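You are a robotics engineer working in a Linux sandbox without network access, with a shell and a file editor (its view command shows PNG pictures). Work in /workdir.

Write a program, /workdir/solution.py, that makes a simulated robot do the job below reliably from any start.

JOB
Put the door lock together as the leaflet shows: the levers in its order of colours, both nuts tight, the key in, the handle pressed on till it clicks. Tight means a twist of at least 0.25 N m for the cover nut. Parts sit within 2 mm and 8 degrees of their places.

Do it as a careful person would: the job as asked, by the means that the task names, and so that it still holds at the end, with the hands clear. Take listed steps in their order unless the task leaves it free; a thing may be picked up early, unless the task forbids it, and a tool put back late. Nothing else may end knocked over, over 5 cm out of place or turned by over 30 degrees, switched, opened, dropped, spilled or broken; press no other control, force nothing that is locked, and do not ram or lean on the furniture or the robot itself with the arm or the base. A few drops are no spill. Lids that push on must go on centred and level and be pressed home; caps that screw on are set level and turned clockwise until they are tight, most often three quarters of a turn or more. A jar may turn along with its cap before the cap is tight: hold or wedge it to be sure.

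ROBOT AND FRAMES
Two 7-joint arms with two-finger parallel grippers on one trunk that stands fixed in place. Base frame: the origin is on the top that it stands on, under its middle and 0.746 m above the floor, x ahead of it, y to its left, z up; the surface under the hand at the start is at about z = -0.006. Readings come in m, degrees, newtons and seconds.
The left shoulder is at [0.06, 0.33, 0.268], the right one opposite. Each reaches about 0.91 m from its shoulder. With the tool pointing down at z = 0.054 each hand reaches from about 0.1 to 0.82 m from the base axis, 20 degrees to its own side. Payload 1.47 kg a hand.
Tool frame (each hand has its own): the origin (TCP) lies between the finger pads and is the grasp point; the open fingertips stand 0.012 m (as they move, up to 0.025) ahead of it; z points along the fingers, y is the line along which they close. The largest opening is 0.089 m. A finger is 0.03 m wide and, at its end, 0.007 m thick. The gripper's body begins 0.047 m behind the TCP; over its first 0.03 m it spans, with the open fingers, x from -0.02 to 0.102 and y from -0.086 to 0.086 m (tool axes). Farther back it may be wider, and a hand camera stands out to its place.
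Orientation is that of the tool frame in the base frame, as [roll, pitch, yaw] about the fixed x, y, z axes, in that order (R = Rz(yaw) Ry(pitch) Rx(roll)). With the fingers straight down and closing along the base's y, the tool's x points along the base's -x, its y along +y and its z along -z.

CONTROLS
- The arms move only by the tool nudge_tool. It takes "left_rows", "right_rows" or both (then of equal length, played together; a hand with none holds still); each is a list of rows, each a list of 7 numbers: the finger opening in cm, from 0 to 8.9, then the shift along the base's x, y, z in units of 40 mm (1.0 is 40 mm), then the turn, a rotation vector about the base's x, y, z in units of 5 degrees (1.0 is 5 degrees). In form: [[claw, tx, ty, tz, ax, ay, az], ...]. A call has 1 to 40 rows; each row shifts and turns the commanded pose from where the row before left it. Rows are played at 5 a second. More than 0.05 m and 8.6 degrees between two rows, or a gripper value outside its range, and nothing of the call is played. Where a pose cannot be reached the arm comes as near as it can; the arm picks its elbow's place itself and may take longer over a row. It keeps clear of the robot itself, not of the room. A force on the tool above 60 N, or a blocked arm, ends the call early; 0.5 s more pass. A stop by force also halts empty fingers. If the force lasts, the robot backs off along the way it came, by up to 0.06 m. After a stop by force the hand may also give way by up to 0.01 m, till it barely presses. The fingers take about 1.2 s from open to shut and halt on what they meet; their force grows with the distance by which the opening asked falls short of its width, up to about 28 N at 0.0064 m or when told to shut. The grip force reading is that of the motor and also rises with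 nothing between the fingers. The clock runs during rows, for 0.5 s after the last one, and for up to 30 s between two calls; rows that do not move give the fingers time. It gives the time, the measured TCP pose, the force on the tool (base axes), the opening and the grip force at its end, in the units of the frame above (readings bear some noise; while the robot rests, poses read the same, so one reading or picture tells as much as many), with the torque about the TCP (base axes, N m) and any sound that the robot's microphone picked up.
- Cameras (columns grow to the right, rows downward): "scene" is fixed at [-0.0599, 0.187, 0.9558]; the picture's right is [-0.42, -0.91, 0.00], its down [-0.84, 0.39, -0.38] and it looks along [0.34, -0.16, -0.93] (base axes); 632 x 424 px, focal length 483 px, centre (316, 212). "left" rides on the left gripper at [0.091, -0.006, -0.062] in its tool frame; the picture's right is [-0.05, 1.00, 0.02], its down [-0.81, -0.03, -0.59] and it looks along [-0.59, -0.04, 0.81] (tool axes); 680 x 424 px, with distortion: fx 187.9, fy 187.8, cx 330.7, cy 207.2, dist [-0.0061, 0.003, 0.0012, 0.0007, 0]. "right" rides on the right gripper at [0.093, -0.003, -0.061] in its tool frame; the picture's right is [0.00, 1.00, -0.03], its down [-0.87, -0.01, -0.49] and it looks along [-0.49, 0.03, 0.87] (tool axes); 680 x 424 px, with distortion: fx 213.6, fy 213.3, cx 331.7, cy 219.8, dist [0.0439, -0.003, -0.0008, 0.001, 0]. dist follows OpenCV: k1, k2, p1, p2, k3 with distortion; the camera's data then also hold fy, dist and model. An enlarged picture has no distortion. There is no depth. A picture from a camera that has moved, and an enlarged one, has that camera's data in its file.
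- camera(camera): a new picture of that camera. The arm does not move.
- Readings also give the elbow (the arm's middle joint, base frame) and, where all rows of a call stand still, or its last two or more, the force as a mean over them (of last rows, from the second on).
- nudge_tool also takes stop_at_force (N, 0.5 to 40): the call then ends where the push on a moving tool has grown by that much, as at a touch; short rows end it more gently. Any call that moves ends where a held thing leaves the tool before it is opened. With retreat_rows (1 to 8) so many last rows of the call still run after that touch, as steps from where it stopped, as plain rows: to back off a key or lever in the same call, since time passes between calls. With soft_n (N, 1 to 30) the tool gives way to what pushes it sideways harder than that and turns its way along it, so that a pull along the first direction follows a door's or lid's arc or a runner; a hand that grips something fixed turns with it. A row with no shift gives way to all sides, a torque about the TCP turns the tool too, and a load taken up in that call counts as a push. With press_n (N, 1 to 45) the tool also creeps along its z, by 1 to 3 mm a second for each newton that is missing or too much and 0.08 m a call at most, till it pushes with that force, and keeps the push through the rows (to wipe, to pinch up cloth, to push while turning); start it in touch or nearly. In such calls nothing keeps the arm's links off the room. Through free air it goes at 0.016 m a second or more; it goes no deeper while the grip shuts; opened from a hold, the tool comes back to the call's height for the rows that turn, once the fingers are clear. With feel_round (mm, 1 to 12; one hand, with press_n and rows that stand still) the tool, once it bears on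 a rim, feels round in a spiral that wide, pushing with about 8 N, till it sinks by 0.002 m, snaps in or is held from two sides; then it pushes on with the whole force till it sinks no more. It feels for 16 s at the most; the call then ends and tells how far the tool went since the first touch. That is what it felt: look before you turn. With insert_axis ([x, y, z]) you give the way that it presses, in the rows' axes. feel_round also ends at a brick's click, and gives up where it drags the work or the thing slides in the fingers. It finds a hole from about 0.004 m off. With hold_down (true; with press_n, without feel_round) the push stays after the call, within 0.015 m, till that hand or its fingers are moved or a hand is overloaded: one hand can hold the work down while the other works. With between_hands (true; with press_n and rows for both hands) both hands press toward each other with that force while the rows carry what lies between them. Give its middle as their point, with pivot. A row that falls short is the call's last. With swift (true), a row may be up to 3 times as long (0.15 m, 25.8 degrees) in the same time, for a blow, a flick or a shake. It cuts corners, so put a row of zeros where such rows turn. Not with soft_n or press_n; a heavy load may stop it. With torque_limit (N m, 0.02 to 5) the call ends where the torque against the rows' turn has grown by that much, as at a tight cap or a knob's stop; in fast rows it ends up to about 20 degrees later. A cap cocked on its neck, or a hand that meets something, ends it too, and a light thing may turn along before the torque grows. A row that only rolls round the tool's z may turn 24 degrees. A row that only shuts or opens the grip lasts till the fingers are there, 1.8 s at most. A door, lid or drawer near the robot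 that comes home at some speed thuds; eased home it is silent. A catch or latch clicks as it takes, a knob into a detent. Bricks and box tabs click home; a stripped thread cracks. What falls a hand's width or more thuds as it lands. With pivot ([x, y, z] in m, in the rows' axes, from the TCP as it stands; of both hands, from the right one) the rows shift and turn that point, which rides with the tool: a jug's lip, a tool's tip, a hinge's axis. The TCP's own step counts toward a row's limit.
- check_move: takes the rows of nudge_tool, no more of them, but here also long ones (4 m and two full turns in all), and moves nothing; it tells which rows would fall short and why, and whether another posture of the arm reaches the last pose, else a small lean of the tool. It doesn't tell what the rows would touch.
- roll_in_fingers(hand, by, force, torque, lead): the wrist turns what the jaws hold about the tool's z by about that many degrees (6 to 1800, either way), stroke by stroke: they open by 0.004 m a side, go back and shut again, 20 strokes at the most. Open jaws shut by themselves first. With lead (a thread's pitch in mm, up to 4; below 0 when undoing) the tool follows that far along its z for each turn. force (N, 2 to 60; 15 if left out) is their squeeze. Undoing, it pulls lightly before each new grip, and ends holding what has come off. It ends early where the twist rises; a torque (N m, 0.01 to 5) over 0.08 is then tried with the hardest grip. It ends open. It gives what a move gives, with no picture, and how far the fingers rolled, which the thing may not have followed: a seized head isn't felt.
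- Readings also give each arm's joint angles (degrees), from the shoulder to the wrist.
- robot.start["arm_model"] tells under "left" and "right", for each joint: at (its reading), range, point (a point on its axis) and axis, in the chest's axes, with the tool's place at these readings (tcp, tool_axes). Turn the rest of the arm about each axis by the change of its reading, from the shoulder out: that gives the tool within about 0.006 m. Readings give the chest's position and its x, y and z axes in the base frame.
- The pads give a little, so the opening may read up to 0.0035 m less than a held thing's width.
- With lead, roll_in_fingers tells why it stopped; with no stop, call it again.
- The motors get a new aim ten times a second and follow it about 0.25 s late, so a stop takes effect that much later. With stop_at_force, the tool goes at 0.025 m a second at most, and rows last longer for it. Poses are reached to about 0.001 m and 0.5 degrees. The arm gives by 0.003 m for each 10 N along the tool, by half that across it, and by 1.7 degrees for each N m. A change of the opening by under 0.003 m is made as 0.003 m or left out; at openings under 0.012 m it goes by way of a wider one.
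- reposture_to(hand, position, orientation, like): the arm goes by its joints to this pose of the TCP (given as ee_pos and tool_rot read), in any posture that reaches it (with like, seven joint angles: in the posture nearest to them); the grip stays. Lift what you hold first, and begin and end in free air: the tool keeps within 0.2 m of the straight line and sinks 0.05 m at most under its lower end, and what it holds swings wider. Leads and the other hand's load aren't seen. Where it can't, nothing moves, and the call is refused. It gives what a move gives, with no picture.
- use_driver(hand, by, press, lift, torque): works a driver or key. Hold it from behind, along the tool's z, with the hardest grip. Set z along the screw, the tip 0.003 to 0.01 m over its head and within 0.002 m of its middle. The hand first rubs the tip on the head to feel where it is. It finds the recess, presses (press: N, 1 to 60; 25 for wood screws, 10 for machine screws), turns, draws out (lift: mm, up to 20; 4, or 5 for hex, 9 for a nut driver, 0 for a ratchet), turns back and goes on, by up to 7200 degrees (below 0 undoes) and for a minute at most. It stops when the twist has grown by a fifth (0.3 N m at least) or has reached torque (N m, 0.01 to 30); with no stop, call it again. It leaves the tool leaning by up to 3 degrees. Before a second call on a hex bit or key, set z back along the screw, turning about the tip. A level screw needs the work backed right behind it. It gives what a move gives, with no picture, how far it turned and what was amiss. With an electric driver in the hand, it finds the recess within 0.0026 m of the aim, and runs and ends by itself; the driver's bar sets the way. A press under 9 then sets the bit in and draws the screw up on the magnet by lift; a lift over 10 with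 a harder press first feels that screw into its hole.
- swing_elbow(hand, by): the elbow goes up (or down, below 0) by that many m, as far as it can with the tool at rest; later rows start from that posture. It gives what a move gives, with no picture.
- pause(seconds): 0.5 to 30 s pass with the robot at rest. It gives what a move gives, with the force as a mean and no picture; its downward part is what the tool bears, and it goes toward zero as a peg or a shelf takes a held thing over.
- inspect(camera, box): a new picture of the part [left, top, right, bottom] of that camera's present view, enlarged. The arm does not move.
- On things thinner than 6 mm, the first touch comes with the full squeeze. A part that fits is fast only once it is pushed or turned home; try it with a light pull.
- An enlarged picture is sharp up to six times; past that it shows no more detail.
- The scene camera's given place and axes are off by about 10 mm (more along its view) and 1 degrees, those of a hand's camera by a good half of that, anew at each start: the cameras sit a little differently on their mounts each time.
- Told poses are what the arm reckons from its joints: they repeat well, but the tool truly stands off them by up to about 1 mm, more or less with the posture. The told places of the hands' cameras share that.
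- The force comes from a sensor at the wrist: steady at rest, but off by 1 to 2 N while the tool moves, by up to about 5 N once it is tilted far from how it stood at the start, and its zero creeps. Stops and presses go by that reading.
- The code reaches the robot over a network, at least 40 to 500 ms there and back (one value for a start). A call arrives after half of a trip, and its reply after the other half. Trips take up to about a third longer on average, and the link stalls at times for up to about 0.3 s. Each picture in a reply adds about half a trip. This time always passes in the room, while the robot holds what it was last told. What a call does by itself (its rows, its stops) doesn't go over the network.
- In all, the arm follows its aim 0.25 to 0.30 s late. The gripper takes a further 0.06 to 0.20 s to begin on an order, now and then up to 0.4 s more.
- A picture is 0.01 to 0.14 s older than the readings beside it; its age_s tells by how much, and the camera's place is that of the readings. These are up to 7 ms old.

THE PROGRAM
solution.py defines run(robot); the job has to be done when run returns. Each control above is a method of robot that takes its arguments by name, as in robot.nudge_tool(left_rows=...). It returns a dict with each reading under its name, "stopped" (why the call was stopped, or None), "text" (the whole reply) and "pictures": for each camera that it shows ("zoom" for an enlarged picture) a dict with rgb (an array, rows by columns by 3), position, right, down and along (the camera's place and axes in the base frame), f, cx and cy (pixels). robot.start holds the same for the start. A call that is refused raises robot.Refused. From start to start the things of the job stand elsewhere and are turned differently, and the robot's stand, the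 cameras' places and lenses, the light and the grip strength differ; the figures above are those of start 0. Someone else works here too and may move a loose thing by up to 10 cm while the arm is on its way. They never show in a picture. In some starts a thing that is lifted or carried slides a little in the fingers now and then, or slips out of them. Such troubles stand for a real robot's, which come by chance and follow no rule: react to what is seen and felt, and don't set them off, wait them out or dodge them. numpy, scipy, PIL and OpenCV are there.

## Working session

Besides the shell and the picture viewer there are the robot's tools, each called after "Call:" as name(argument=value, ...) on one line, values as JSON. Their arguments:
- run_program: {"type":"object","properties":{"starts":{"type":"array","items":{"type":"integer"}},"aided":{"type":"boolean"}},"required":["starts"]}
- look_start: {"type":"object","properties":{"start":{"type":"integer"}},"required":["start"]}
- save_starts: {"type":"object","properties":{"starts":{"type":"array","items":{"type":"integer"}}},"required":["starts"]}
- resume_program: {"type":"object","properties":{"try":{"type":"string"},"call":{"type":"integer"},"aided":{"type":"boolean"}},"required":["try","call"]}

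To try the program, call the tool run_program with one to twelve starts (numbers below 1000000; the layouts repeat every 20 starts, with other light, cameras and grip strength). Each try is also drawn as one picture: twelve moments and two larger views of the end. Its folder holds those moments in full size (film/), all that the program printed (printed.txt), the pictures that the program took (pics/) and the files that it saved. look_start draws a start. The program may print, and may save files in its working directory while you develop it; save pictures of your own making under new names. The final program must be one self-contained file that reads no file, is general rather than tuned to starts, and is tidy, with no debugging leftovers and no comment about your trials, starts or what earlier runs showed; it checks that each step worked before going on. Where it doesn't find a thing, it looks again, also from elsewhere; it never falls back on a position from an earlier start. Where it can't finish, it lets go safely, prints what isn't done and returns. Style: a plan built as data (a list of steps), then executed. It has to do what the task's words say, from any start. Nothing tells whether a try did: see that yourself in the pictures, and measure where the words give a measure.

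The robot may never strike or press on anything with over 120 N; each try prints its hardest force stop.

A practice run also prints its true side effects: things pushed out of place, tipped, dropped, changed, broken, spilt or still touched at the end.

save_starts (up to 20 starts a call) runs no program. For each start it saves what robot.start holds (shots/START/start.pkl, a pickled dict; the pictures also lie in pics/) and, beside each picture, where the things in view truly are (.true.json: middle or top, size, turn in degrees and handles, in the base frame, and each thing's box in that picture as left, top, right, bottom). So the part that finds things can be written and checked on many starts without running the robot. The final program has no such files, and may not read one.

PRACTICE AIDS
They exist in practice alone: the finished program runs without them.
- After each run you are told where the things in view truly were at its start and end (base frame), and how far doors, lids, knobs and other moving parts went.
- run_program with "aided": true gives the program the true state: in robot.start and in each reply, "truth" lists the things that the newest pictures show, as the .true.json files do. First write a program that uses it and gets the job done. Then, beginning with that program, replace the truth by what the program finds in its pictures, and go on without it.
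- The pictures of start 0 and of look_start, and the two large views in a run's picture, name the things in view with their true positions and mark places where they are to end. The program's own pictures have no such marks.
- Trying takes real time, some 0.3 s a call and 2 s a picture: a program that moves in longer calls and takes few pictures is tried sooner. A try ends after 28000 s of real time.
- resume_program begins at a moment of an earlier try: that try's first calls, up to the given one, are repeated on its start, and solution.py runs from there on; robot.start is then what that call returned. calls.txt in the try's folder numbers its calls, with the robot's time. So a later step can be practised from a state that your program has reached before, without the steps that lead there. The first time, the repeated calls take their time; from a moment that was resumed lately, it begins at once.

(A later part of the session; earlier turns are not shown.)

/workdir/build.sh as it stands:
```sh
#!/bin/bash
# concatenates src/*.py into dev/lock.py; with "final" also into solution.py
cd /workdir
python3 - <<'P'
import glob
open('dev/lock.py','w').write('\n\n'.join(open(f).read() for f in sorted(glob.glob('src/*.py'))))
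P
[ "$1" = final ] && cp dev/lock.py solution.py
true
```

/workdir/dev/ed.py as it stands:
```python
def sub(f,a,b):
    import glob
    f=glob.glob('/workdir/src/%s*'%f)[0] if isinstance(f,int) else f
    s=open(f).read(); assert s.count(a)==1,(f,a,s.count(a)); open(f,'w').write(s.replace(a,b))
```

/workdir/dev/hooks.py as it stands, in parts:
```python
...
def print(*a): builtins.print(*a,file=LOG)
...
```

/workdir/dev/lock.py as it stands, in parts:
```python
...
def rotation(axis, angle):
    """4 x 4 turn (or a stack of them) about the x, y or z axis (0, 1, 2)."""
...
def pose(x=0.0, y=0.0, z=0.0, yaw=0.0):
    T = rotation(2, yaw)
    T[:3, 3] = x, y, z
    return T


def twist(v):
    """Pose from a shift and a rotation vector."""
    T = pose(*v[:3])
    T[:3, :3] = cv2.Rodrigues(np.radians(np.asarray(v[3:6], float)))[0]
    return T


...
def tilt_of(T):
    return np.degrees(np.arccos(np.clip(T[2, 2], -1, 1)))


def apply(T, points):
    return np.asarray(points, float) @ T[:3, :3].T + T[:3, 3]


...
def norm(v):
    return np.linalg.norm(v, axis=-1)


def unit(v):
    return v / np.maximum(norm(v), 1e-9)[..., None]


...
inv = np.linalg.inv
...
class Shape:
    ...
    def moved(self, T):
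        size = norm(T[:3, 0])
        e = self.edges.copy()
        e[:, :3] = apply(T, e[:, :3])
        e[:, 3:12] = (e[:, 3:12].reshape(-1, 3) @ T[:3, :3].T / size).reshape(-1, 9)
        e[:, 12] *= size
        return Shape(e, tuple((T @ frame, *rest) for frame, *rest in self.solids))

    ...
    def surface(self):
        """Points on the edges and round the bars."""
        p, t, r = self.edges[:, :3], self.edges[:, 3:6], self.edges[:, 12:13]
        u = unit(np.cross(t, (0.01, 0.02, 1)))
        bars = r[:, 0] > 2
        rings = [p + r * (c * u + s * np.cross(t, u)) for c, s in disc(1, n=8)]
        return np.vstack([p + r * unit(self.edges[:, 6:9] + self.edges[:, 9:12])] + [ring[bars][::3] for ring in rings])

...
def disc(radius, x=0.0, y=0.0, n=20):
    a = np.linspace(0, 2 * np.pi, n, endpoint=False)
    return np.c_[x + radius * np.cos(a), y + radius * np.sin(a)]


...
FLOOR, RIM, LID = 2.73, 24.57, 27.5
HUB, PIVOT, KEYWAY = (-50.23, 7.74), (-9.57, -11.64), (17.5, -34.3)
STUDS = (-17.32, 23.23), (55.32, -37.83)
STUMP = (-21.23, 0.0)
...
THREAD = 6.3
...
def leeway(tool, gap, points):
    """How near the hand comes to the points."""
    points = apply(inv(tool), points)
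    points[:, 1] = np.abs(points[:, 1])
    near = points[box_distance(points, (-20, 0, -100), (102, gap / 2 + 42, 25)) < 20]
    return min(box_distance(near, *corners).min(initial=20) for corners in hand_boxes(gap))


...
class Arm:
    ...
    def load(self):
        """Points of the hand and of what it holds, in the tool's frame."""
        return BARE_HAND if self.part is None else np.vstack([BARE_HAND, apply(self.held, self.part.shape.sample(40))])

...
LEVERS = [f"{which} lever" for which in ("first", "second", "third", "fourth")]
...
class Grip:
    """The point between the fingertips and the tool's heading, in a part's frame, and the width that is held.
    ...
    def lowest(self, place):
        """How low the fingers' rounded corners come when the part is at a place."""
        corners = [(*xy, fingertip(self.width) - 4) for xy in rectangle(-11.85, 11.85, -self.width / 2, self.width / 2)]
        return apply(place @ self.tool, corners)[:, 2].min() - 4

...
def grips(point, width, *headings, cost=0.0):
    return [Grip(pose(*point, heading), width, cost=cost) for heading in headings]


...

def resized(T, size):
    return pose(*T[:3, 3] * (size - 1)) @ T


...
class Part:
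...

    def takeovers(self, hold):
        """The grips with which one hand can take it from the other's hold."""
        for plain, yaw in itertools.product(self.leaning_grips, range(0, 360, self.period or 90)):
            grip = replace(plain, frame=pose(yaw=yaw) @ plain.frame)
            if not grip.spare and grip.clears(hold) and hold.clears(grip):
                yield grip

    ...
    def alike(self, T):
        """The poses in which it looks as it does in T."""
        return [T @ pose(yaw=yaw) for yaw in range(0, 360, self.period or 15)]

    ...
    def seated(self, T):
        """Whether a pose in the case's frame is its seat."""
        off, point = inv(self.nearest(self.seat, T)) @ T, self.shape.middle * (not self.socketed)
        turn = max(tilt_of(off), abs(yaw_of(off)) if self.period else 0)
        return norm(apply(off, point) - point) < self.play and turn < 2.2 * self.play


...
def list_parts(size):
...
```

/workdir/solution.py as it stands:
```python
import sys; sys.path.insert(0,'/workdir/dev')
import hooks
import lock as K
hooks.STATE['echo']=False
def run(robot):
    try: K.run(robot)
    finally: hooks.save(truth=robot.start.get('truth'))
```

```bash
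cd /workdir/dev; python3 -c "import mujoco; print('mujoco', mujoco.__version__)"; cat tp.py; sed -n 60,128p ../src/50_room.py; sed -n 30,82p ../src/10_geometry.py | grep -A3 "^def " | grep -v "^--" | head -60; grep -n "def fingertip" -A4 ../src/35*
```

```text
mujoco 3.10.0
"""offline planner test"""
from ld import *
import lock as K,sys
LEAF={20:(498,100,-88,.912),21:(521,-104,-107,.897),22:(482,-434,-92,1.026),23:(517,1,-93,.917),25:(549,27,-82,1.016),26:(510,-1,-96,1),27:(504,-325,-89,.967),28:(508,-329,-94,.977),29:(526,-93,-96,.887),30:(493,-49,-98,1),31:(579,-344,-89,1),34:(500,-153,-89,.906),35:(503,58,-86,.99),36:(457,-200,-86,.99),24:(509,10,-95,1)}
def truths(s):
    try: return pickle.load(open('tt%d.pkl'%s,'rb'))
    except Exception:
        T=survey(s)[1]
        for t in truth(s%20): T.setdefault(t['name'],t)
        pickle.dump(T,open('tt%d.pkl'%s,'wb'));return T
NAMES={'case':('lock case',0,0),'cover':('lock cover',0,0),'latch bolt':('latch bolt',-44,0),'dead bolt':('dead bolt',-19.5,0),'rose':('handle rose',0,0),'follower':('brass follower',0,8),'first nut':('cover nut',0,0),'second nut':('cover nut 2',0,0),'spacer':('nylon spacer',0,0),'handle':('door handle',-49,0),'spring':('coil spring',0,0),'key':('door key',0,0),'spindle':('square spindle',0,0),**{n:(c+' lock lever',22.8,0) for n,c in zip(LEVERS,LEVER_HUES)}}
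ORDER=['latch bolt','follower','spring','dead bolt']+LEVERS+['spacer','cover','first nut','second nut','key','spindle','rose','handle']
def make(s):
    T=truths(s);b=ck('033_start45','set_in latch bolt')['bench'];z=T['lock case']['foot_top_z'][0]*1000
    b.size=T['lock case']['size'][0]/.145;b.parts=list_parts(b.size);b.room=Room(table=z)
    for a in b.arms: a.room=b.room
    k,p=(np.array(T[n]['centre'])*1000 for n in('door key','square spindle'))
    st=pose(*k[:2],z,np.degrees(np.arctan2(*(k-p)[1::-1])))@pose(14.75,18.35);b.note(b.parts['stand'],st)
    for n,(m,x,y) in NAMES.items():
        P=b.parts[n]
        if m in T: b.note(P,tpose(T[m],z+P.rest)@pose(-x,-y))
        elif n=='handle': b.note(P,st@pose(60,30,P.rest))
    x,y,yaw,sz=LEAF.get(s,(520,b.case.place[1,3],-92,1));sh=pose(x,y,z,yaw)@LEAFLET_SLOPE
    b.room.blocks['leaflet']=sh,sz*np.array([-222,0,-300]),sz*np.array([222,322,0]);b.room.back=apply(sh,(0,322*sz,0))[0]+20
    b.fence();b.room.right=min(b.room.right,*(apply(p.place,p.shape.edges[:,:3])[:,1].min()-130 for p in b.parts.values() if not p.lost));return b
MOVES=[]
def follow(self,stations):
    for q in stations: self.readings[self.hand+'_joint angles']=q*JOINT_SIGN[self.hand];MOVES.append(q);self.tool=self.aim=link_poses(self.hand,q)[-1]
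if __name__=='__main__':
  Arm.follow=follow
  for s in map(int,sys.argv[1:]):
    b=make(s);o=[];t0=time.time();MOVES.clear()
    for n in ORDER:
        P=b.parts[n];nn=n[:3]+n[-1]
        if P.lost: continue
        try:
            arm,grip,place,q=choose(b,P);c1=approach(b,arm,P,place,grip,q[5])[0];c2,_,q2=to_seat(b,arm,P,grip,q[5]);c3=onward(b,arm,P,grip,q[5])
            if c3<c2: c2,_,q2=to_vacancy(b,arm,P,grip,q[5]);nn+='DETOUR'
            if c1>9 or c2>12 or grip.lean or grip.cost: o.append('%s:%s%.0f+%.0f(l%.0f)'%(nn,arm.hand[0]+('L%d '%grip.lean if grip.lean else '')+'S'*grip.spare+'F'*int(q[5]<0)+'f'*int(q2[5]<0),c1,c2,leeway(place@grip.tool,grip.width+5,b.surroundings(P).surface())))
            g=q;arm.travel(q);arm.part,arm.held=P,inv(grip.tool);g=q2;arm.travel(q2)
        except (Setback,Defeat) as e: o.append('%s:NOHAND'%nn if 'no hand' in str(e) else '\n   %s:NOWAY %s solo=%s %s->%s other %s\n'%(nn,arm.hand[0],bool(route(b.room,arm.hand,arm.joints,g,arm.load)),arm.joints.astype(int),g.astype(int),arm.other.joints.astype(int)))
        for a in b.arms: a.part=None
        P.fitted=P.seat;P.tried=(P.place@P.grips[0].tool,)
    print(s,'%.0fs %d moves'%(time.time()-t0,len(MOVES)),*o,flush=True)
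                3 * (norm(from_base(centres[..., -2, :])) - FLANGE_MARGIN), -40 * trespass(centres[..., -1, :]),
                ((over_table - radii) * np.where(links < 7, 1, 3))[..., arm].min(-1),
                np.maximum(to_robot - BODY_MARGIN, to_robot / 2)]
        if load is not None:
            tool = link_poses(hand, q)[-1]
            points = load @ np.swapaxes(tool[..., :3, :3], -1, -2) + tool[..., None, :3, 3]
            gaps += [self.distance(points).min(-1), 4 * (points[..., 2].min(-1) - self.table - CLUTTER),
                     sphere_gap(points, np.zeros(len(load)), centres[..., near, :], radii[near])]
        return np.min(gaps, axis=0)

    def strain(self, hand, q):
        """How awkward each posture is; infinite where it would touch something."""
        gap = self.clearance(hand, q)
        spare = np.c_[np.minimum(q - JOINT_LOW, JOINT_HIGH - q), q[:, 3] - 23]
        cost = (q[:, 2] ** 2 + q[:, 4] ** 2) / 80 ** 2 + (5 * np.exp(-spare / 12) + 50 * np.exp(-spare / 4)).sum(1)
        cost += 8 * np.exp(-gap / 20) + 40 * np.exp(-gap / 6)
        for posture in self.refused[hand]:
            cost += np.select([norm((q - posture)[:, :6]) < near for near in (15, 30)], (np.inf, 20))
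        return np.where(gap > 5, cost, np.inf)

    def best_posture(self, hand, high, low=None, wrist=1):
        """The strain and joint angles at tool pose `high`, from which the tool can go straight on to `low`.

        The wrist should bend to the side that the sign of `wrist` tells: bending it over swings the tool wide.
        """
        q = postures(hand, skirting(high))
        below = q if low is None else postures(hand, low)
        if not len(q) or not len(below):
            return np.inf, None
        jump = np.abs(q[:, None] - below)[..., [0, 2, 4, 6]].max(-1)
        cost = (self.strain(hand, q) + (self.strain(hand, below) + (jump / 25) ** 4).min(1)) / 2
        cost += 25 * (wrist * q[:, 5] < 0)
        return cost.min(), q[cost.argmin()]


def route(room, hand, start, goal, load, other=None):
    """Postures that lead from start to goal, each reached by turning all joints evenly, or None."""
    def gaps(q):
        gap = room.clearance(hand, q, load)
        return gap if other is None else np.minimum(gap, sphere_gap(*arm_spheres(hand, q)[:2], *other))

    def free(a, b):
        path = joint_path(a, b)
        trail = link_poses(hand, path)[-1][:, :3, 3]
        chord = np.linspace(trail[0], trail[-1], 20)
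        if norm(trail[:, None] - chord).min(1).max() > 170 or trail[:, 2].min() < chord[:, 2].min() - 40:
            return False
        gap = gaps(path)
        gone = np.arange(len(gap)) - 2
        return np.all(gap >= np.minimum(15, np.minimum(gap[0] + gone, gap[-1] + gone[::-1])))

    if other is not None and sphere_gap(*arm_spheres(hand, goal)[:2], *other) < 0:
        return None
    if free(start, goal):
        return [goal]
    lifts = np.array([(0, -up, 0, -out, 0, up + out, 0) for up, out in ((6, 0), (3, 10), (15, 0), (10, 20), (25, -10))])
    lifted = (np.linspace(start, goal, 5)[:, None] + lifts).reshape(-1, 7)
    scatter = np.random.default_rng(0).normal(size=(24, *lifted.shape)) * np.linspace(5, 40, 24)[:, None, None]
    vias = np.vstack([lifted, np.r_[start[:6], goal[6]], np.r_[goal[:6], start[6]], *(lifted + scatter)])
    vias = np.clip(vias, JOINT_LOW + 10, JOINT_HIGH - 10)
    trees = [[start]], [[goal]]
    for via in vias[gaps(vias) > 15]:
        nearest = [sorted(tree, key=lambda way: 40 * len(way) + norm(way[-1] - via))[:3] for tree in trees]
        out, back = ways = [next((way + [via] for way in some if free(way[-1], via)), None) for some in nearest]
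        if out and back:
            return out[1:] + back[-2::-1]
        for tree, way in zip(trees, ways):
            tree += [way] if way else []
    return None
def pose(x=0.0, y=0.0, z=0.0, yaw=0.0):
    T = rotation(2, yaw)
    T[:3, 3] = x, y, z
    return T
def twist(v):
    """Pose from a shift and a rotation vector."""
    T = pose(*v[:3])
    T[:3, :3] = cv2.Rodrigues(np.radians(np.asarray(v[3:6], float)))[0]
def turn_of(T):
    return Rotation.from_matrix(T[:3, :3]).as_rotvec(degrees=True)


def twist_of(T):
    return np.r_[T[:3, 3], turn_of(T)]


def yaw_of(T):
    return np.degrees(np.arctan2(T[1, 0], T[0, 0]))


def tilt_of(T):
    return np.degrees(np.arccos(np.clip(T[2, 2], -1, 1)))


def apply(T, points):
    return np.asarray(points, float) @ T[:3, :3].T + T[:3, 3]


def wrap(angle, period=360.0):
    return (angle + period / 2) % period - period / 2


def norm(v):
    return np.linalg.norm(v, axis=-1)


def unit(v):
    return v / np.maximum(norm(v), 1e-9)[..., None]


def box_distance(points, low, high):
    """Distance from an upright box, negative inside it."""
    beyond = np.maximum(np.subtract(low, points), np.subtract(points, high))
    return norm(np.maximum(beyond, 0)) + np.minimum(beyond.max(-1), 0)
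14:def fingertip(gap):
15-    """How far the fingertips stand ahead of the tool's origin at this opening."""
16-    return np.sqrt(55 ** 2 - (gap / 2 - 8.935) ** 2) - 30.04
17-
18-
```

```bash
cd /workdir/dev; export OMP_NUM_THREADS=1; cat > falls.py <<'E'
"""dev: drops rough models of the parts (from my own measurements) over the case -> falls.pkl"""
import mujoco,pickle,sys
from lock import *
def B(x0,x1,y0,y1,z0,z1,yaw=0): return ('box',[(x1-x0)/2,(y1-y0)/2,(z1-z0)/2],pose(yaw=yaw)@pose((x0+x1)/2,(y0+y1)/2,(z0+z1)/2))
def C(r,z0,z1,x=0,y=0): return ('cylinder',[r,(z1-z0)/2],pose(x,y,(z0+z1)/2))
def Post(r,z0,z1,x,y): return ('capsule',[r,(z1-z0-r)/2],pose(x,y,(z0+z1-r)/2))
def M(T,G): return [(t,s,T@p) for t,s,p in G]
def Ring(a,b,z0,z1,x=0,y=0,n=12): return M(pose(x,y),[B(a,b*np.cos(np.pi/n),-b*np.sin(np.pi/n),b*np.sin(np.pi/n),z0,z1,k*360/n) for k in range(n)])
G={}
G['case']=[B(-72.5,72.5,-50.3,50.3,-5,FLOOR),B(-72.5,70,-50.3,-47.6,0,RIM),B(-72.5,70,47.6,50.3,0,RIM),B(-72.5,-69.8,-50,50,0,RIM)]+[B(*o,0,t) for *o,t in ((69.94,72.5,-50.3,-26.98,RIM),(69.94,72.5,3.61,19.53,RIM),(69.94,72.5,42.46,50.3,RIM),(-5.43,3.92,31.2,35,12.12),(-5.43,3.92,42.37,46.3,12.12),(22.95,27.04,19.54,32.58,20.62),(30.16,53.25,16.7,19.9,12.47),(30.16,53.25,32.5,34.9,12.47),(30.16,53.25,19.9,32.5,8.42))]+Ring(9.9,12.8,0,8.3,*HUB)+[C(6.76,0,6.87,*KEYWAY),Post(2.92,0,24.4,*PIVOT),Post(1.92,0,17.1,-42.51,30.02)]+[g for s in STUDS for g in(C(4.26,0,RIM,*s),Post(2.93,0,39.45,*s))]
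G['latch bolt']=[B(0,18,-10.25,10.25,0,18.8),B(6.76,12.47,-13.24,13.24,0,18.8),B(18,24,-1,10.25,0,18.8),B(24,29.6,7,10.25,0,18.8),B(-117.6,0,5.04,10.25,0,7.5),B(-117.6,-112.35,-5.6,5.04,0,12.3)]
G['dead bolt']=[B(0,33.5,-14.56,14.56,0,19.1),B(-25,0,-11.5,11.5,0,3.45),B(-47.8,-25,-5.8,11.5,0,3.45),B(-72.5,-45,-9.6,-3.5,0,3.45),B(-72.5,-47.8,3.5,11.5,0,3.45),B(-72.5,-65.4,-3.5,3.5,0,3.45),Post(2.25,3,19.5,*STUMP)]
G['follower']=[C(9.16,0,24.75),B(-3.78,3.78,8.5,25.1,6.2,12.45)]
G['spring']=M(rotation(1,90),[C(5.6,-13.5,13.5)])
for n in LEVERS: G[n]=[B(*o,0,2.75) for o in((-7.6,-3.6,-7,7),(-3.6,52,3.6,12),(-3.6,15,-12,-3.6),(3.6,27,-9.5,3.6),(27,40,-9.5,-5.2),(38,52,-12.4,-3.5),(44.7,53,-3.5,3.6),(33.5,37.2,-5.2,3.6))]
G['spacer']=Ring(3.3,7.78,0,5.6)
G['cover']=[B(-72.5,72.5,-50.3,50.3,0,2.93),B(-8.63,24,-13.38,1.75,2.93,12.1)]
for n in('first nut','second nut'): G[n]=[C(6.7,0,8.2),C(11.35,8.2,19)]
G['key']=[C(2.86,0,50),B(-1.3,1.3,-10,-2,5.5,17)]+M(pose(z=61.2)@rotation(1,90),[C(12.13,-2.3,2.3)])
G['spindle']=[B(-3.84,3.84,-3.84,3.84,0,56.7)]
G['rose']=Ring(6,20.3,0,7.8)
G['handle']=[C(9.25,0,42)]+M(pose(z=44.75)@rotation(1,-90),[C(8.9,0,107.15)])
ORDER=['latch bolt','follower','spring','dead bolt']+LEVERS+['spacer','cover','first nut','second nut','key','spindle','rose','handle']
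def xml(G): return ''.join('<geom type="%s" size="%s" pos="%s" quat="%s"/>'%(t,*(' '.join('%.6f'%x for x in v) for v in(np.array(s)/1e3,p[:3,3]/1e3,np.roll(Rotation.from_matrix(p[:3,:3]).as_quat(),1)))) for t,s,p in G)
PARTS=list_parts(1.0)
def model(name):
    fixed=G['case']+[g for n in ORDER[:ORDER.index(name)] for g in M(pose(z=-THREAD*('nut' in n))@PARTS[n].seat,G[n])]
    return mujoco.MjModel.from_xml_string('<mujoco><option timestep="0.0005" cone="elliptic"/><default><geom friction="0.3 .002 .0001" condim="6" density="8000" solref=".004 .7"/></default><worldbody><geom type="plane" size="1 1 1" friction=".6 .002 .0002"/>%s<body><freejoint/>%s</body></worldbody></mujoco>'%(xml(fixed),xml(G[name])))
if __name__=='__main__':
  rng=np.random.default_rng(1);out={}
  for name in ORDER:
    if name in('cover','second lever','third lever','second nut'): continue
    m=model(name);d=mujoco.MjData(m);P=PARTS[name];out[name]=[]
    for k in range(60):
        mujoco.mj_resetData(m,d);r=rng.uniform(5,70);u=disc(1,n=360)[rng.integers(360)];g=P.grips[0].frame
        T=pose(*r*u,105-P.seat[2,3])@P.seat@g@twist((0,0,0,*rng.normal(0,6,2),rng.normal(0,r/2)))@inv(g)
        d.qpos[:]=np.r_[T[:3,3]/1e3,np.roll(Rotation.from_matrix(T[:3,:3]).as_quat(),1)];d.qvel[:]=np.r_[-u*rng.uniform(0,.1),0,rng.normal(0,2,3)]
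        mujoco.mj_step(m,d,4000)
        T=pose(*d.qpos[:3]*1e3);T[:3,:3]=Rotation.from_quat(np.roll(d.qpos[3:],-1)).as_matrix();out[name].append(T)
    off=[min(np.degrees(np.arccos(np.clip((A[2,:3]@L[2,:3]),-1,1))) for A in P.attitudes for L in P.alike(T)) if name!='spring' else abs(np.degrees(np.arcsin(T[2,0]))) for T in out[name]]
    print(name,'seated',sum(P.seated(T) for T in out[name]),'off attitude <5,<15,<25,<35,<50,more',np.histogram(off,(0,5,15,25,35,50,181))[0],flush=True)
  pickle.dump(out,open('falls.pkl','wb'))
E
time python3 falls.py
```

```text
latch bolt seated 0 off attitude <5,<15,<25,<35,<50,more [23 17  9  6  5  0]
follower seated 0 off attitude <5,<15,<25,<35,<50,more [31  7  4  5  5  8]
spring seated 1 off attitude <5,<15,<25,<35,<50,more [49  0  3  4  1  3]
dead bolt seated 0 off attitude <5,<15,<25,<35,<50,more [35 11  5  5  4  0]
first lever seated 0 off attitude <5,<15,<25,<35,<50,more [19 19  7  5  5  5]
fourth lever seated 0 off attitude <5,<15,<25,<35,<50,more [11 15 10  8 13  3]
spacer seated 2 off attitude <5,<15,<25,<35,<50,more [30  0  0  0  0 30]
first nut seated 0 off attitude <5,<15,<25,<35,<50,more [48 12  0  0  0  0]
key seated 0 off attitude <5,<15,<25,<35,<50,more [38  4  7  6  4  1]
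spindle seated 0 off attitude <5,<15,<25,<35,<50,more [50  1  1  2  6  0]
rose seated 0 off attitude <5,<15,<25,<35,<50,more [38  2  3  2  5 10]
handle seated 0 off attitude <5,<15,<25,<35,<50,more [44  0  3  4  7  2]
real	0m54.340s
user	0m53.642s
sys	0m0.063s
```

```bash
cd /workdir/dev; export OMP_NUM_THREADS=1; python3 - <<'E'
from ed import sub
sub(60,'''def resized(T, size):''','''def pinches(points):
    """Where pads that come from above and close along y find two sides of a body facing each other.

    Gives the point between the fingertips, the width there, and how far the hold is from the body's and pads' middles.
    """
    x, y, z = points.T
    for tip in {max(z.min() + 0.2, z.max() - depth) for depth in (5, 9, 14, 20, 28)}:
        for middle in np.arange(x.min() - 9, x.max() + 9, 3):
            between = y[(abs(x - middle) < 16) & (z > tip)]
            on_pads = (abs(x - middle) < 12.5) & (z > tip + 2.1)
            if on_pads.any():
                ends = between.min(), between.max()
                one, other = (points[on_pads & (abs(y - end) < 0.5)][:, ::2] for end in ends)
                facing = one[(norm(one[:, None] - other) < 1 + 0.15 * np.ptp(ends)).any(1)]
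                if len(facing) and 2 < np.ptp(ends) < 70:
                    hold = facing[:, 0].mean()
                    yield (middle, np.mean(ends), tip), np.ptp(ends), abs(hold - x.mean()) + abs(hold - middle)


def resized(T, size):''')
sub(60,'''    def takeovers(self, hold):''','''    def improvised_grips(self):
        """Spare grips for it as it lies now, closing along one of its own axes or level."""
        axes = [axis for axis in self.place[:3, :3].T if abs(axis[2]) < 0.72]
        level = [apply(pose(yaw=yaw), unit(axes[0] * (1, 1, 0))) for yaw in range(0, 180, 15)]
        for closing in axes + level:
            frame, ahead = pose(), unit(np.cross(closing, (0, 0, 1)))
            frame[:3, :3] = self.place[:3, :3].T @ np.c_[ahead, closing, np.cross(ahead, closing)]
            for point, width, off in pinches(self.shape.moved(inv(frame)).surface()):
                for heading in (0, 180):
                    yield Grip(frame @ pose(*point, heading), width, cost=10 + off / 2, spare=True)

    def takeovers(self, hold):''')
E
../build.sh; cat > t52.py <<'E'
from lock import *
import pickle,time,sys
from falls import ORDER,PARTS
F=pickle.load(open('falls.pkl','rb'));BAD={}
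for name,L in F.items():
    P=PARTS[name];pts=sum((PARTS[n].shape.moved(pose(z=-THREAD*('nut' in n))@PARTS[n].seat) for n in ORDER[:ORDER.index(name)]),PARTS['case'].shape).surface();R=[];t=time.time()
    for k,T in enumerate(L[:40]):
        P.place=T;near=pts[norm((pts-apply(T,P.shape.middle))[:,:2])<norm(P.shape.extent)/2+50]
        old=max([leeway(A@g.tool,g.width+5,near) for g in P.leaning_grips for A in P.alike(T) if tilt_of(A@g.frame)<40 and g.lowest(A)>-1]+[-9])
        G=list(P.improvised_grips())[::2]
        new=max([leeway(T@g.tool,g.width+5,near) for g in G if g.lowest(T)>-.5]+[-9]);R.append((old,max(old,new),len(G)))
        if R[-1][1]<.5: BAD.setdefault(name,[]).append(k)
    R=np.array(R);print(name,'old ok',(R[:,0]>.5).sum(),'new ok',(R[:,1]>.5).sum(),'>-1',(R[:,1]>-1).sum(),'of',len(R),'grips',R[:,2].min(),R[:,2].max(),'%.0fs'%(time.time()-t),flush=True)
print(BAD)
E
python3 t52.py
```

```text
latch bolt old ok 29 new ok 40 >-1 40 of 40 grips 130.0 558.0 44s
follower old ok 25 new ok 39 >-1 40 of 40 grips 187.0 493.0 46s
spring old ok 7 new ok 28 >-1 37 of 40 grips 145.0 700.0 30s
dead bolt old ok 33 new ok 39 >-1 40 of 40 grips 149.0 407.0 52s
first lever old ok 12 new ok 21 >-1 33 of 40 grips 98.0 261.0 46s
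fourth lever old ok 13 new ok 24 >-1 30 of 40 grips 98.0 319.0 53s
spacer old ok 8 new ok 11 >-1 16 of 40 grips 205.0 280.0 76s
first nut old ok 40 new ok 40 >-1 40 of 40 grips 292.0 560.0 51s
key old ok 25 new ok 39 >-1 40 of 40 grips 75.0 223.0 32s
spindle old ok 25 new ok 40 >-1 40 of 40 grips 89.0 234.0 31s
rose old ok 31 new ok 40 >-1 40 of 40 grips 143.0 344.0 58s
handle old ok 33 new ok 40 >-1 40 of 40 grips 79.0 324.0 30s
{'follower': [16], 'spring': [4, 5, 6, 13, 17, 22, 29, 31, 32, 33, 34, 39], 'dead bolt': [15], 'first lever': [0, 5, 6, 7, 8, 11, 15, 16, 19, 20, 22, 24, 29, 30, 31, 34, 35, 37, 39], 'fourth lever': [2, 3, 5, 6, 7, 12, 15, 16, 19, 22, 24, 25, 26, 28, 31, 32], 'spacer': [0, 1, 2, 4, 7, 8, 9, 10, 11, 12, 13, 14, 15, 16, 19, 22, 23, 24, 25, 27, 29, 30, 31, 34, 35, 36, 37, 38, 39], 'key': [33]}
```

```bash
cd /workdir && ls && wc -l src/*.py && cat build.sh
```

```text
build.sh
dev
pics
runs
shots
solution.py
src
start0
    82 src/10_geometry.py
    84 src/20_kinematics.py
   177 src/30_shapes.py
   161 src/35_drawings.py
   159 src/40_vision.py
    89 src/45_search.py
   128 src/50_room.py
   216 src/55_arm.py
   245 src/60_parts.py
   330 src/65_bench.py
   400 src/70_steps.py
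    90 src/72_both_hands.py
   107 src/75_nuts.py
    84 src/80_plan.py
  2352 total
#!/bin/bash
# concatenates src/*.py into dev/lock.py; with "final" also into solution.py
cd /workdir
python3 - <<'P'
import glob
open('dev/lock.py','w').write('\n\n'.join(open(f).read() for f in sorted(glob.glob('src/*.py'))))
P
[ "$1" = final ] && cp dev/lock.py solution.py
true
```

```bash
cd /workdir && cat src/60_parts.py
```

```text
# ---------------------------------------------------------------- the parts, their grips and their seats

LEVER_HUES = {"red": 355, "yellow": 45, "green": 120, "blue": 222}
LEVERS = [f"{which} lever" for which in ("first", "second", "third", "fourth")]
LEVER_LABEL = np.array([(x, y, LEVER_THICKNESS) for x in range(11, 22, 2) for y in range(-4, 7, 2)])
UP, ACROSS = pose(), pose(yaw=90)
X_UP, X_DOWN, Y_UP, Y_DOWN = rotation(1, -90), rotation(1, 90), rotation(0, 90), rotation(0, -90)
LEAN_COSTS = {(0, 0): 0, (-20, 2): 10, (15, 2): 12, (-45, 2): 14, (28, 2): 18, (1, 2): 22, (-1, 2): 22, (30, 19): 26}
END_ON_COSTS = {(-20, 2): 22, (-45, 2): 45}


@dataclass
class Grip:
    """The point between the fingertips and the tool's heading, in a part's frame, and the width that is held.

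    A tool that leans, toward its camera if by more than zero, has the fingers' lower corners beside that point.
    A grip has a cost if it keeps the camera from seeing what matters. A spare one cannot bring the part to its seat.
    """
    frame: np.ndarray
    width: float
    lean: float = 0.0
    beside: float = 0.0
    cost: float = 0.0
    spare: bool = False

    @property
    def slant(self):
        """How much lower the fingers' ends are at those corners than at the part."""
        return max(self.beside - 2, 0) * np.tan(np.radians(abs(self.lean)))

    @property
    def sunk(self):
        """How far the corners are below the point, which only a tall part has room for."""
        return np.clip(self.frame[2, 3] - 10, 0, self.slant)

    @property
    def tool(self):
        side = np.sign(self.lean)
        leaning = pose(self.beside * side, 0, 4 - self.sunk) @ rotation(1, self.lean) @ pose(-11.85 * side, 0, -4)
        return self.frame @ leaning @ DOWN @ pose(z=-fingertip(self.width))

    def raised(self, height):
        return pose(*self.frame[:3, 2] * height) @ self.tool

    def lowest(self, place):
        """How low the fingers' rounded corners come when the part is at a place."""
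        corners = [(*xy, fingertip(self.width) - 4) for xy in rectangle(-11.85, 11.85, -self.width / 2, self.width / 2)]
        return apply(place @ self.tool, corners)[:, 2].min() - 4

    def clears(self, other):
        """Whether the hand has room to open beside fingers that hold the same part in another grip."""
        return leeway(inv(other.tool) @ self.tool, self.width + 10, draw_fingers(other.width).surface()) > 2


def grips(point, width, *headings, cost=0.0):
    return [Grip(pose(*point, heading), width, cost=cost) for heading in headings]


def spares(point, depth, width, *attitudes):
    """Spare grips for a part that has fallen into these attitudes; the fingertips go some depth below the point."""
    return [Grip(pose(*point) @ inv(attitude) @ pose(z=-depth, yaw=heading), width, spare=True)
            for attitude in attitudes for heading in (0, 180)]


def pinches(points):
    """Where pads that come from above and close along y find two sides of a body facing each other.

    Gives the point between the fingertips, the width there, and how far the hold is from the body's and pads' middles.
    """
    x, y, z = points.T
    for tip in {max(z.min() + 0.2, z.max() - depth) for depth in (5, 9, 14, 20, 28)}:
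        for middle in np.arange(x.min() - 9, x.max() + 9, 3):
            between = y[(abs(x - middle) < 16) & (z > tip)]
            on_pads = (abs(x - middle) < 12.5) & (z > tip + 2.1)
            if on_pads.any():
                ends = between.min(), between.max()
                one, other = (points[on_pads & (abs(y - end) < 0.5)][:, ::2] for end in ends)
                facing = one[(norm(one[:, None] - other) < 1 + 0.15 * np.ptp(ends)).any(1)]
                if len(facing) and 2 < np.ptp(ends) < 70:
                    hold = facing[:, 0].mean()
                    yield (middle, np.mean(ends), tip), np.ptp(ends), abs(hold - x.mean()) + abs(hold - middle)


def resized(T, size):
    return pose(*T[:3, 3] * (size - 1)) @ T


@dataclass(eq=False)
class Part:
    """A thing on the table.

    seat: its place in the case's frame; entry: the height in that frame at which it may first touch on its way in;
    period: the turn after which it looks the same, 0 if it is round; rest: its height over the table at the start;
    berth: middle and radius of the area on the stand where it waits; socketed: it stands in a hole there;
    drop: how far over its seat the fingers run out of room; mate: the part that it goes onto; wobble: how far it
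    may lean; play: how far from its seat it may seem to be when it has been set in; weight: the most that it weighs.
    """
    name: str
    shape: Shape
    seat: np.ndarray = field(default_factory=pose)
    entry: float = RIM
    grips: list = ()
    period: float = 360
    rest: float = 0.0
    berth: tuple = None
    socketed: bool = False
    drop: float = 0.0
    mate: str = None
    coiled: bool = False
    wobble: float = 0.4
    play: float = 2.0
    weight: float = 5.0
    colour: str = None
    place: np.ndarray = None
    home: np.ndarray = None
    fitted: np.ndarray = None
    lost: bool = True
    disturbed: bool = False
    tried: tuple = ()

    def scaled(self, size):
        return replace(self, shape=self.shape.scaled(size), seat=resized(self.seat, size), entry=self.entry * size,
                       grips=[replace(g, frame=resized(g.frame, size), width=g.width * size) for g in self.grips],
                       rest=self.rest * size, berth=self.berth and tuple(size * np.array(self.berth)))

    def span(self, grip):
        """How far it reaches below and above the fingertips."""
        heights = apply(inv(grip.frame), self.shape.surface())[:, 2]
        return -heights.min(), heights.max()

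    def leaning_grips(self):
        """Its grips with each lean that leaves enough of it between the pads, and the rest clear of the hand."""
        costs = LEAN_COSTS | END_ON_COSTS if self.socketed else LEAN_COSTS
        leaning = (replace(grip, lean=lean, beside=beside, cost=grip.cost + cost)
                   for (lean, beside), cost in costs.items() for grip in self.grips)
        return [grip for grip in leaning if self.span(grip)[1] + grip.sunk - grip.slant > 2.3
                and not (grip.spare and (grip.slant or leeway(grip.tool, grip.width + 3, self.shape.surface()) < 0))]

    def improvised_grips(self):
        """Spare grips for it as it lies now, closing along one of its own axes or level."""
        axes = [axis for axis in self.place[:3, :3].T if abs(axis[2]) < 0.72]
        level = [apply(pose(yaw=yaw), unit(axes[0] * (1, 1, 0))) for yaw in range(0, 180, 15)]
        for closing in axes + level:
            frame, ahead = pose(), unit(np.cross(closing, (0, 0, 1)))
            frame[:3, :3] = self.place[:3, :3].T @ np.c_[ahead, closing, np.cross(ahead, closing)]
            for point, width, off in pinches(self.shape.moved(inv(frame)).surface()):
                for heading in (0, 180):
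                    yield Grip(frame @ pose(*point, heading), width, cost=10 + off / 2, spare=True)

    def takeovers(self, hold):
        """The grips with which one hand can take it from the other's hold."""
        for plain, yaw in itertools.product(self.leaning_grips, range(0, 360, self.period or 90)):
            grip = replace(plain, frame=pose(yaw=yaw) @ plain.frame)
            if not grip.spare and grip.clears(hold) and hold.clears(grip):
                yield grip

    def laid(self, grip):
        """The pose in which it lies on the origin, ready for a grip from above."""
        points = apply(inv(grip.frame), self.shape.surface())
        return pose(*-(points.min(0) + points.max(0))[:2] / 2, -points[:, 2].min()) @ inv(grip.frame)

    @property
    def attitudes(self):
        """Its poses on the origin with each side up that it can be gripped from."""
        return list({tuple(grip.frame[:3, 2].round(2)): self.laid(grip) for grip in self.grips}.values())

    def alike(self, T):
        """The poses in which it looks as it does in T."""
        return [T @ pose(yaw=yaw) for yaw in range(0, 360, self.period or 15)]

    def nearest(self, T, like):
        """Of the poses that look like T, the one that is turned most like another."""
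        return min(self.alike(T), key=lambda option: abs(yaw_of(inv(option) @ like)))

    def colour_fits(self, T, views):
        """Whether a labelled part shows the right colour at this pose; its back is yellow brass."""
        label = apply(T, LEVER_LABEL)
        shown = colour_of(max(views, key=lambda view: view.merit(label).sum()).colours(label))
        return self.colour is None or shown == (self.colour if tilt_of(T) < 90 else "yellow")

    def seated(self, T):
        """Whether a pose in the case's frame is its seat."""
        off, point = inv(self.nearest(self.seat, T)) @ T, self.shape.middle * (not self.socketed)
        turn = max(tilt_of(off), abs(yaw_of(off)) if self.period else 0)
        return norm(apply(off, point) - point) < self.play and turn < 2.2 * self.play


COVER_GRIPS = grips((4, -5.8, 3.8), 15.13, 0, 180) + grips((7.7, -3, 3.8), 32.63, 90, -90)
LATCH_GRIPS = (grips((14.8, -1.5, 10.5), 29.63, 90, -90) + spares((9.6, 0, 18.8), 8, 26.48, UP)
               + spares((-32, 7.65, 3.75), 4, 5.2, DOWN) + spares((-32, 7.65, 3.75), 4, 7.5, Y_UP, Y_DOWN))
DEAD_BOLT_GRIPS = (grips((16.75, 0, 6), 33.5, 90, -90) + spares((14, 0, 19.1), 10, 29.12, UP)
                   + spares((-57, 0.95, 0), 6, 21.12, DOWN) + spares((-43, 0, 1.72), 7, 3.45, Y_UP, Y_DOWN))
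LEVER_GRIPS = (grips((41, 0, 0.2), 24.9, 0, 180) + spares((3, 0, 1.37), 1.17, 24.2, DOWN)
               + spares((22.8, 0, 1.37), 1.17, 60.75, ACROSS, ACROSS @ DOWN))
ROSE_GRIPS = grips((0, 0, 1.2), 40.6, 0) + spares((0, 0, 0), 6.6, 40.6, DOWN)[:1]
FOLLOWER_SIDES = X_UP @ pose(yaw=12), X_DOWN @ pose(yaw=-12)
FOLLOWER_GRIPS = (grips((0, 0, 16), 18.3, 0, 180) + grips((0, 0, 20), 18.3, *range(30, 360, 60))
                  + spares((0, 0, 0), 10, 18.3, ACROSS @ DOWN) + spares((0, 8.1, 6.5), 4, 34.3, *FOLLOWER_SIDES)
                  + spares((0, 0, 12.37), 3, 24.75, *(ACROSS @ side for side in FOLLOWER_SIDES)))
NUT_GRIPS = (grips((0, 0, 12), 22.9, 0) + spares((0, 0, 0), 7, 13.4, DOWN)[:1] + spares((0, 0, 0.8), 7, 13.4, X_UP)
             + spares((0, 0, 9.5), 5, 19, ACROSS @ X_UP) + spares((0, 0, 13), 5, 22.9, rotation(1, -60)))
HANDLE_GRIPS = (grips((-12, 0, 31), 17.8, 0) + grips((-12, 0, 31), 17.8, 180, cost=25)
                + spares((-65, 0, 44.75), 6, 17.8, Y_UP, Y_DOWN)
                + spares((0, 0, 5), 6, 18.5, ACROSS @ Y_UP, ACROSS @ Y_DOWN))
SPRING_GRIPS = grips((0, 0, -2), 27.4, 90) + spares((0, 0, 0), 2.6, 2 * SPRING_RADIUS, UP)[:1]
KEY_GRIPS = (grips((0, 0, 52), 4.6, 90) + grips((0, 0, 52), 4.6, -90, cost=5)
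             + spares((0, -3.6, 11), 2.3, 12.9, X_UP, X_DOWN)
             + spares((0, 0, 14), 2.8, 5.72, ACROSS @ Y_UP, ACROSS @ rotation(0, -81.3)))
SPINDLE_GRIPS = grips((0, 0, 43), 7.68, 0) + spares((0, 0, 10), 3, 7.68, X_UP)


def list_parts(size):
    parts = [
        Part("case", draw_case(), wobble=0.1),
        Part("stand", draw_stand(), wobble=0.1),
        Part("cover", draw_cover(), pose(z=RIM), 39.5, COVER_GRIPS, rest=15.5, weight=8),
        Part("latch bolt", draw_latch(), pose(56.4, 31.0, FLOOR), RIM, LATCH_GRIPS),
        Part("dead bolt", draw_dead_bolt(), pose(52.2, -11.65, FLOOR), RIM, DEAD_BOLT_GRIPS),
        *(Part(name, draw_lever(), pose(*PIVOT, 6.2 + layer * LEVER_THICKNESS), RIM, LEVER_GRIPS, rest=15)
          for layer, name in enumerate(LEVERS)),
        Part("rose", draw_rose(), pose(*HUB, LID), 59.4, ROSE_GRIPS, period=0, mate="spindle"),
        Part("follower", draw_follower(), pose(*HUB, FLOOR), RIM, FOLLOWER_GRIPS),
        *(Part(f"{which} nut", draw_nut(), pose(*stud, LID + THREAD), 39.5, NUT_GRIPS, period=0, play=3)
          for which, stud in zip(("first", "second"), STUDS)),
        Part("spacer", draw_spacer(), pose(*PIVOT, 17.2), RIM, grips((0, 0, 0.6), 15.56, 0), period=0),
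        Part("handle", draw_handle(), pose(*HUB, 35.4), 59.4, HANDLE_GRIPS, rest=STAND_TOP, berth=(15, 30, 40),
             mate="spindle", wobble=1.5, play=7, weight=1.2),
        Part("spring", draw_spring(), pose(41.7, 26.1, 14.1), 28, SPRING_GRIPS, period=180, rest=26.3,
             berth=(50, -16, 38), drop=9.4, coiled=True, play=7),
        Part("key", draw_key(), pose(*KEYWAY, FLOOR), LID, KEY_GRIPS, rest=2.9, berth=(-14.75, -18.35, 5),
             socketed=True, mate="cover", wobble=2, play=3.5, weight=0.25),
        Part("spindle", draw_spindle(), pose(*HUB, FLOOR), LID, SPINDLE_GRIPS, period=90, rest=2.9,
             berth=(-67.7, -18.3, 5), socketed=True, mate="follower", wobble=2, play=3, weight=0.25),
    ]
    return {part.name: part.scaled(size) for part in parts}


def colour_of(pixels):
    """The lever colour that the pixels show, if any."""
    if len(pixels):
        hue, saturation, _ = cv2.cvtColor(np.float32([[np.median(pixels, axis=0)]]), cv2.COLOR_RGB2HSV)[0, 0]
        if saturation > 0.08:
            return min(LEVER_HUES, key=lambda colour: abs(wrap(hue - LEVER_HUES[colour])))
    return None
```

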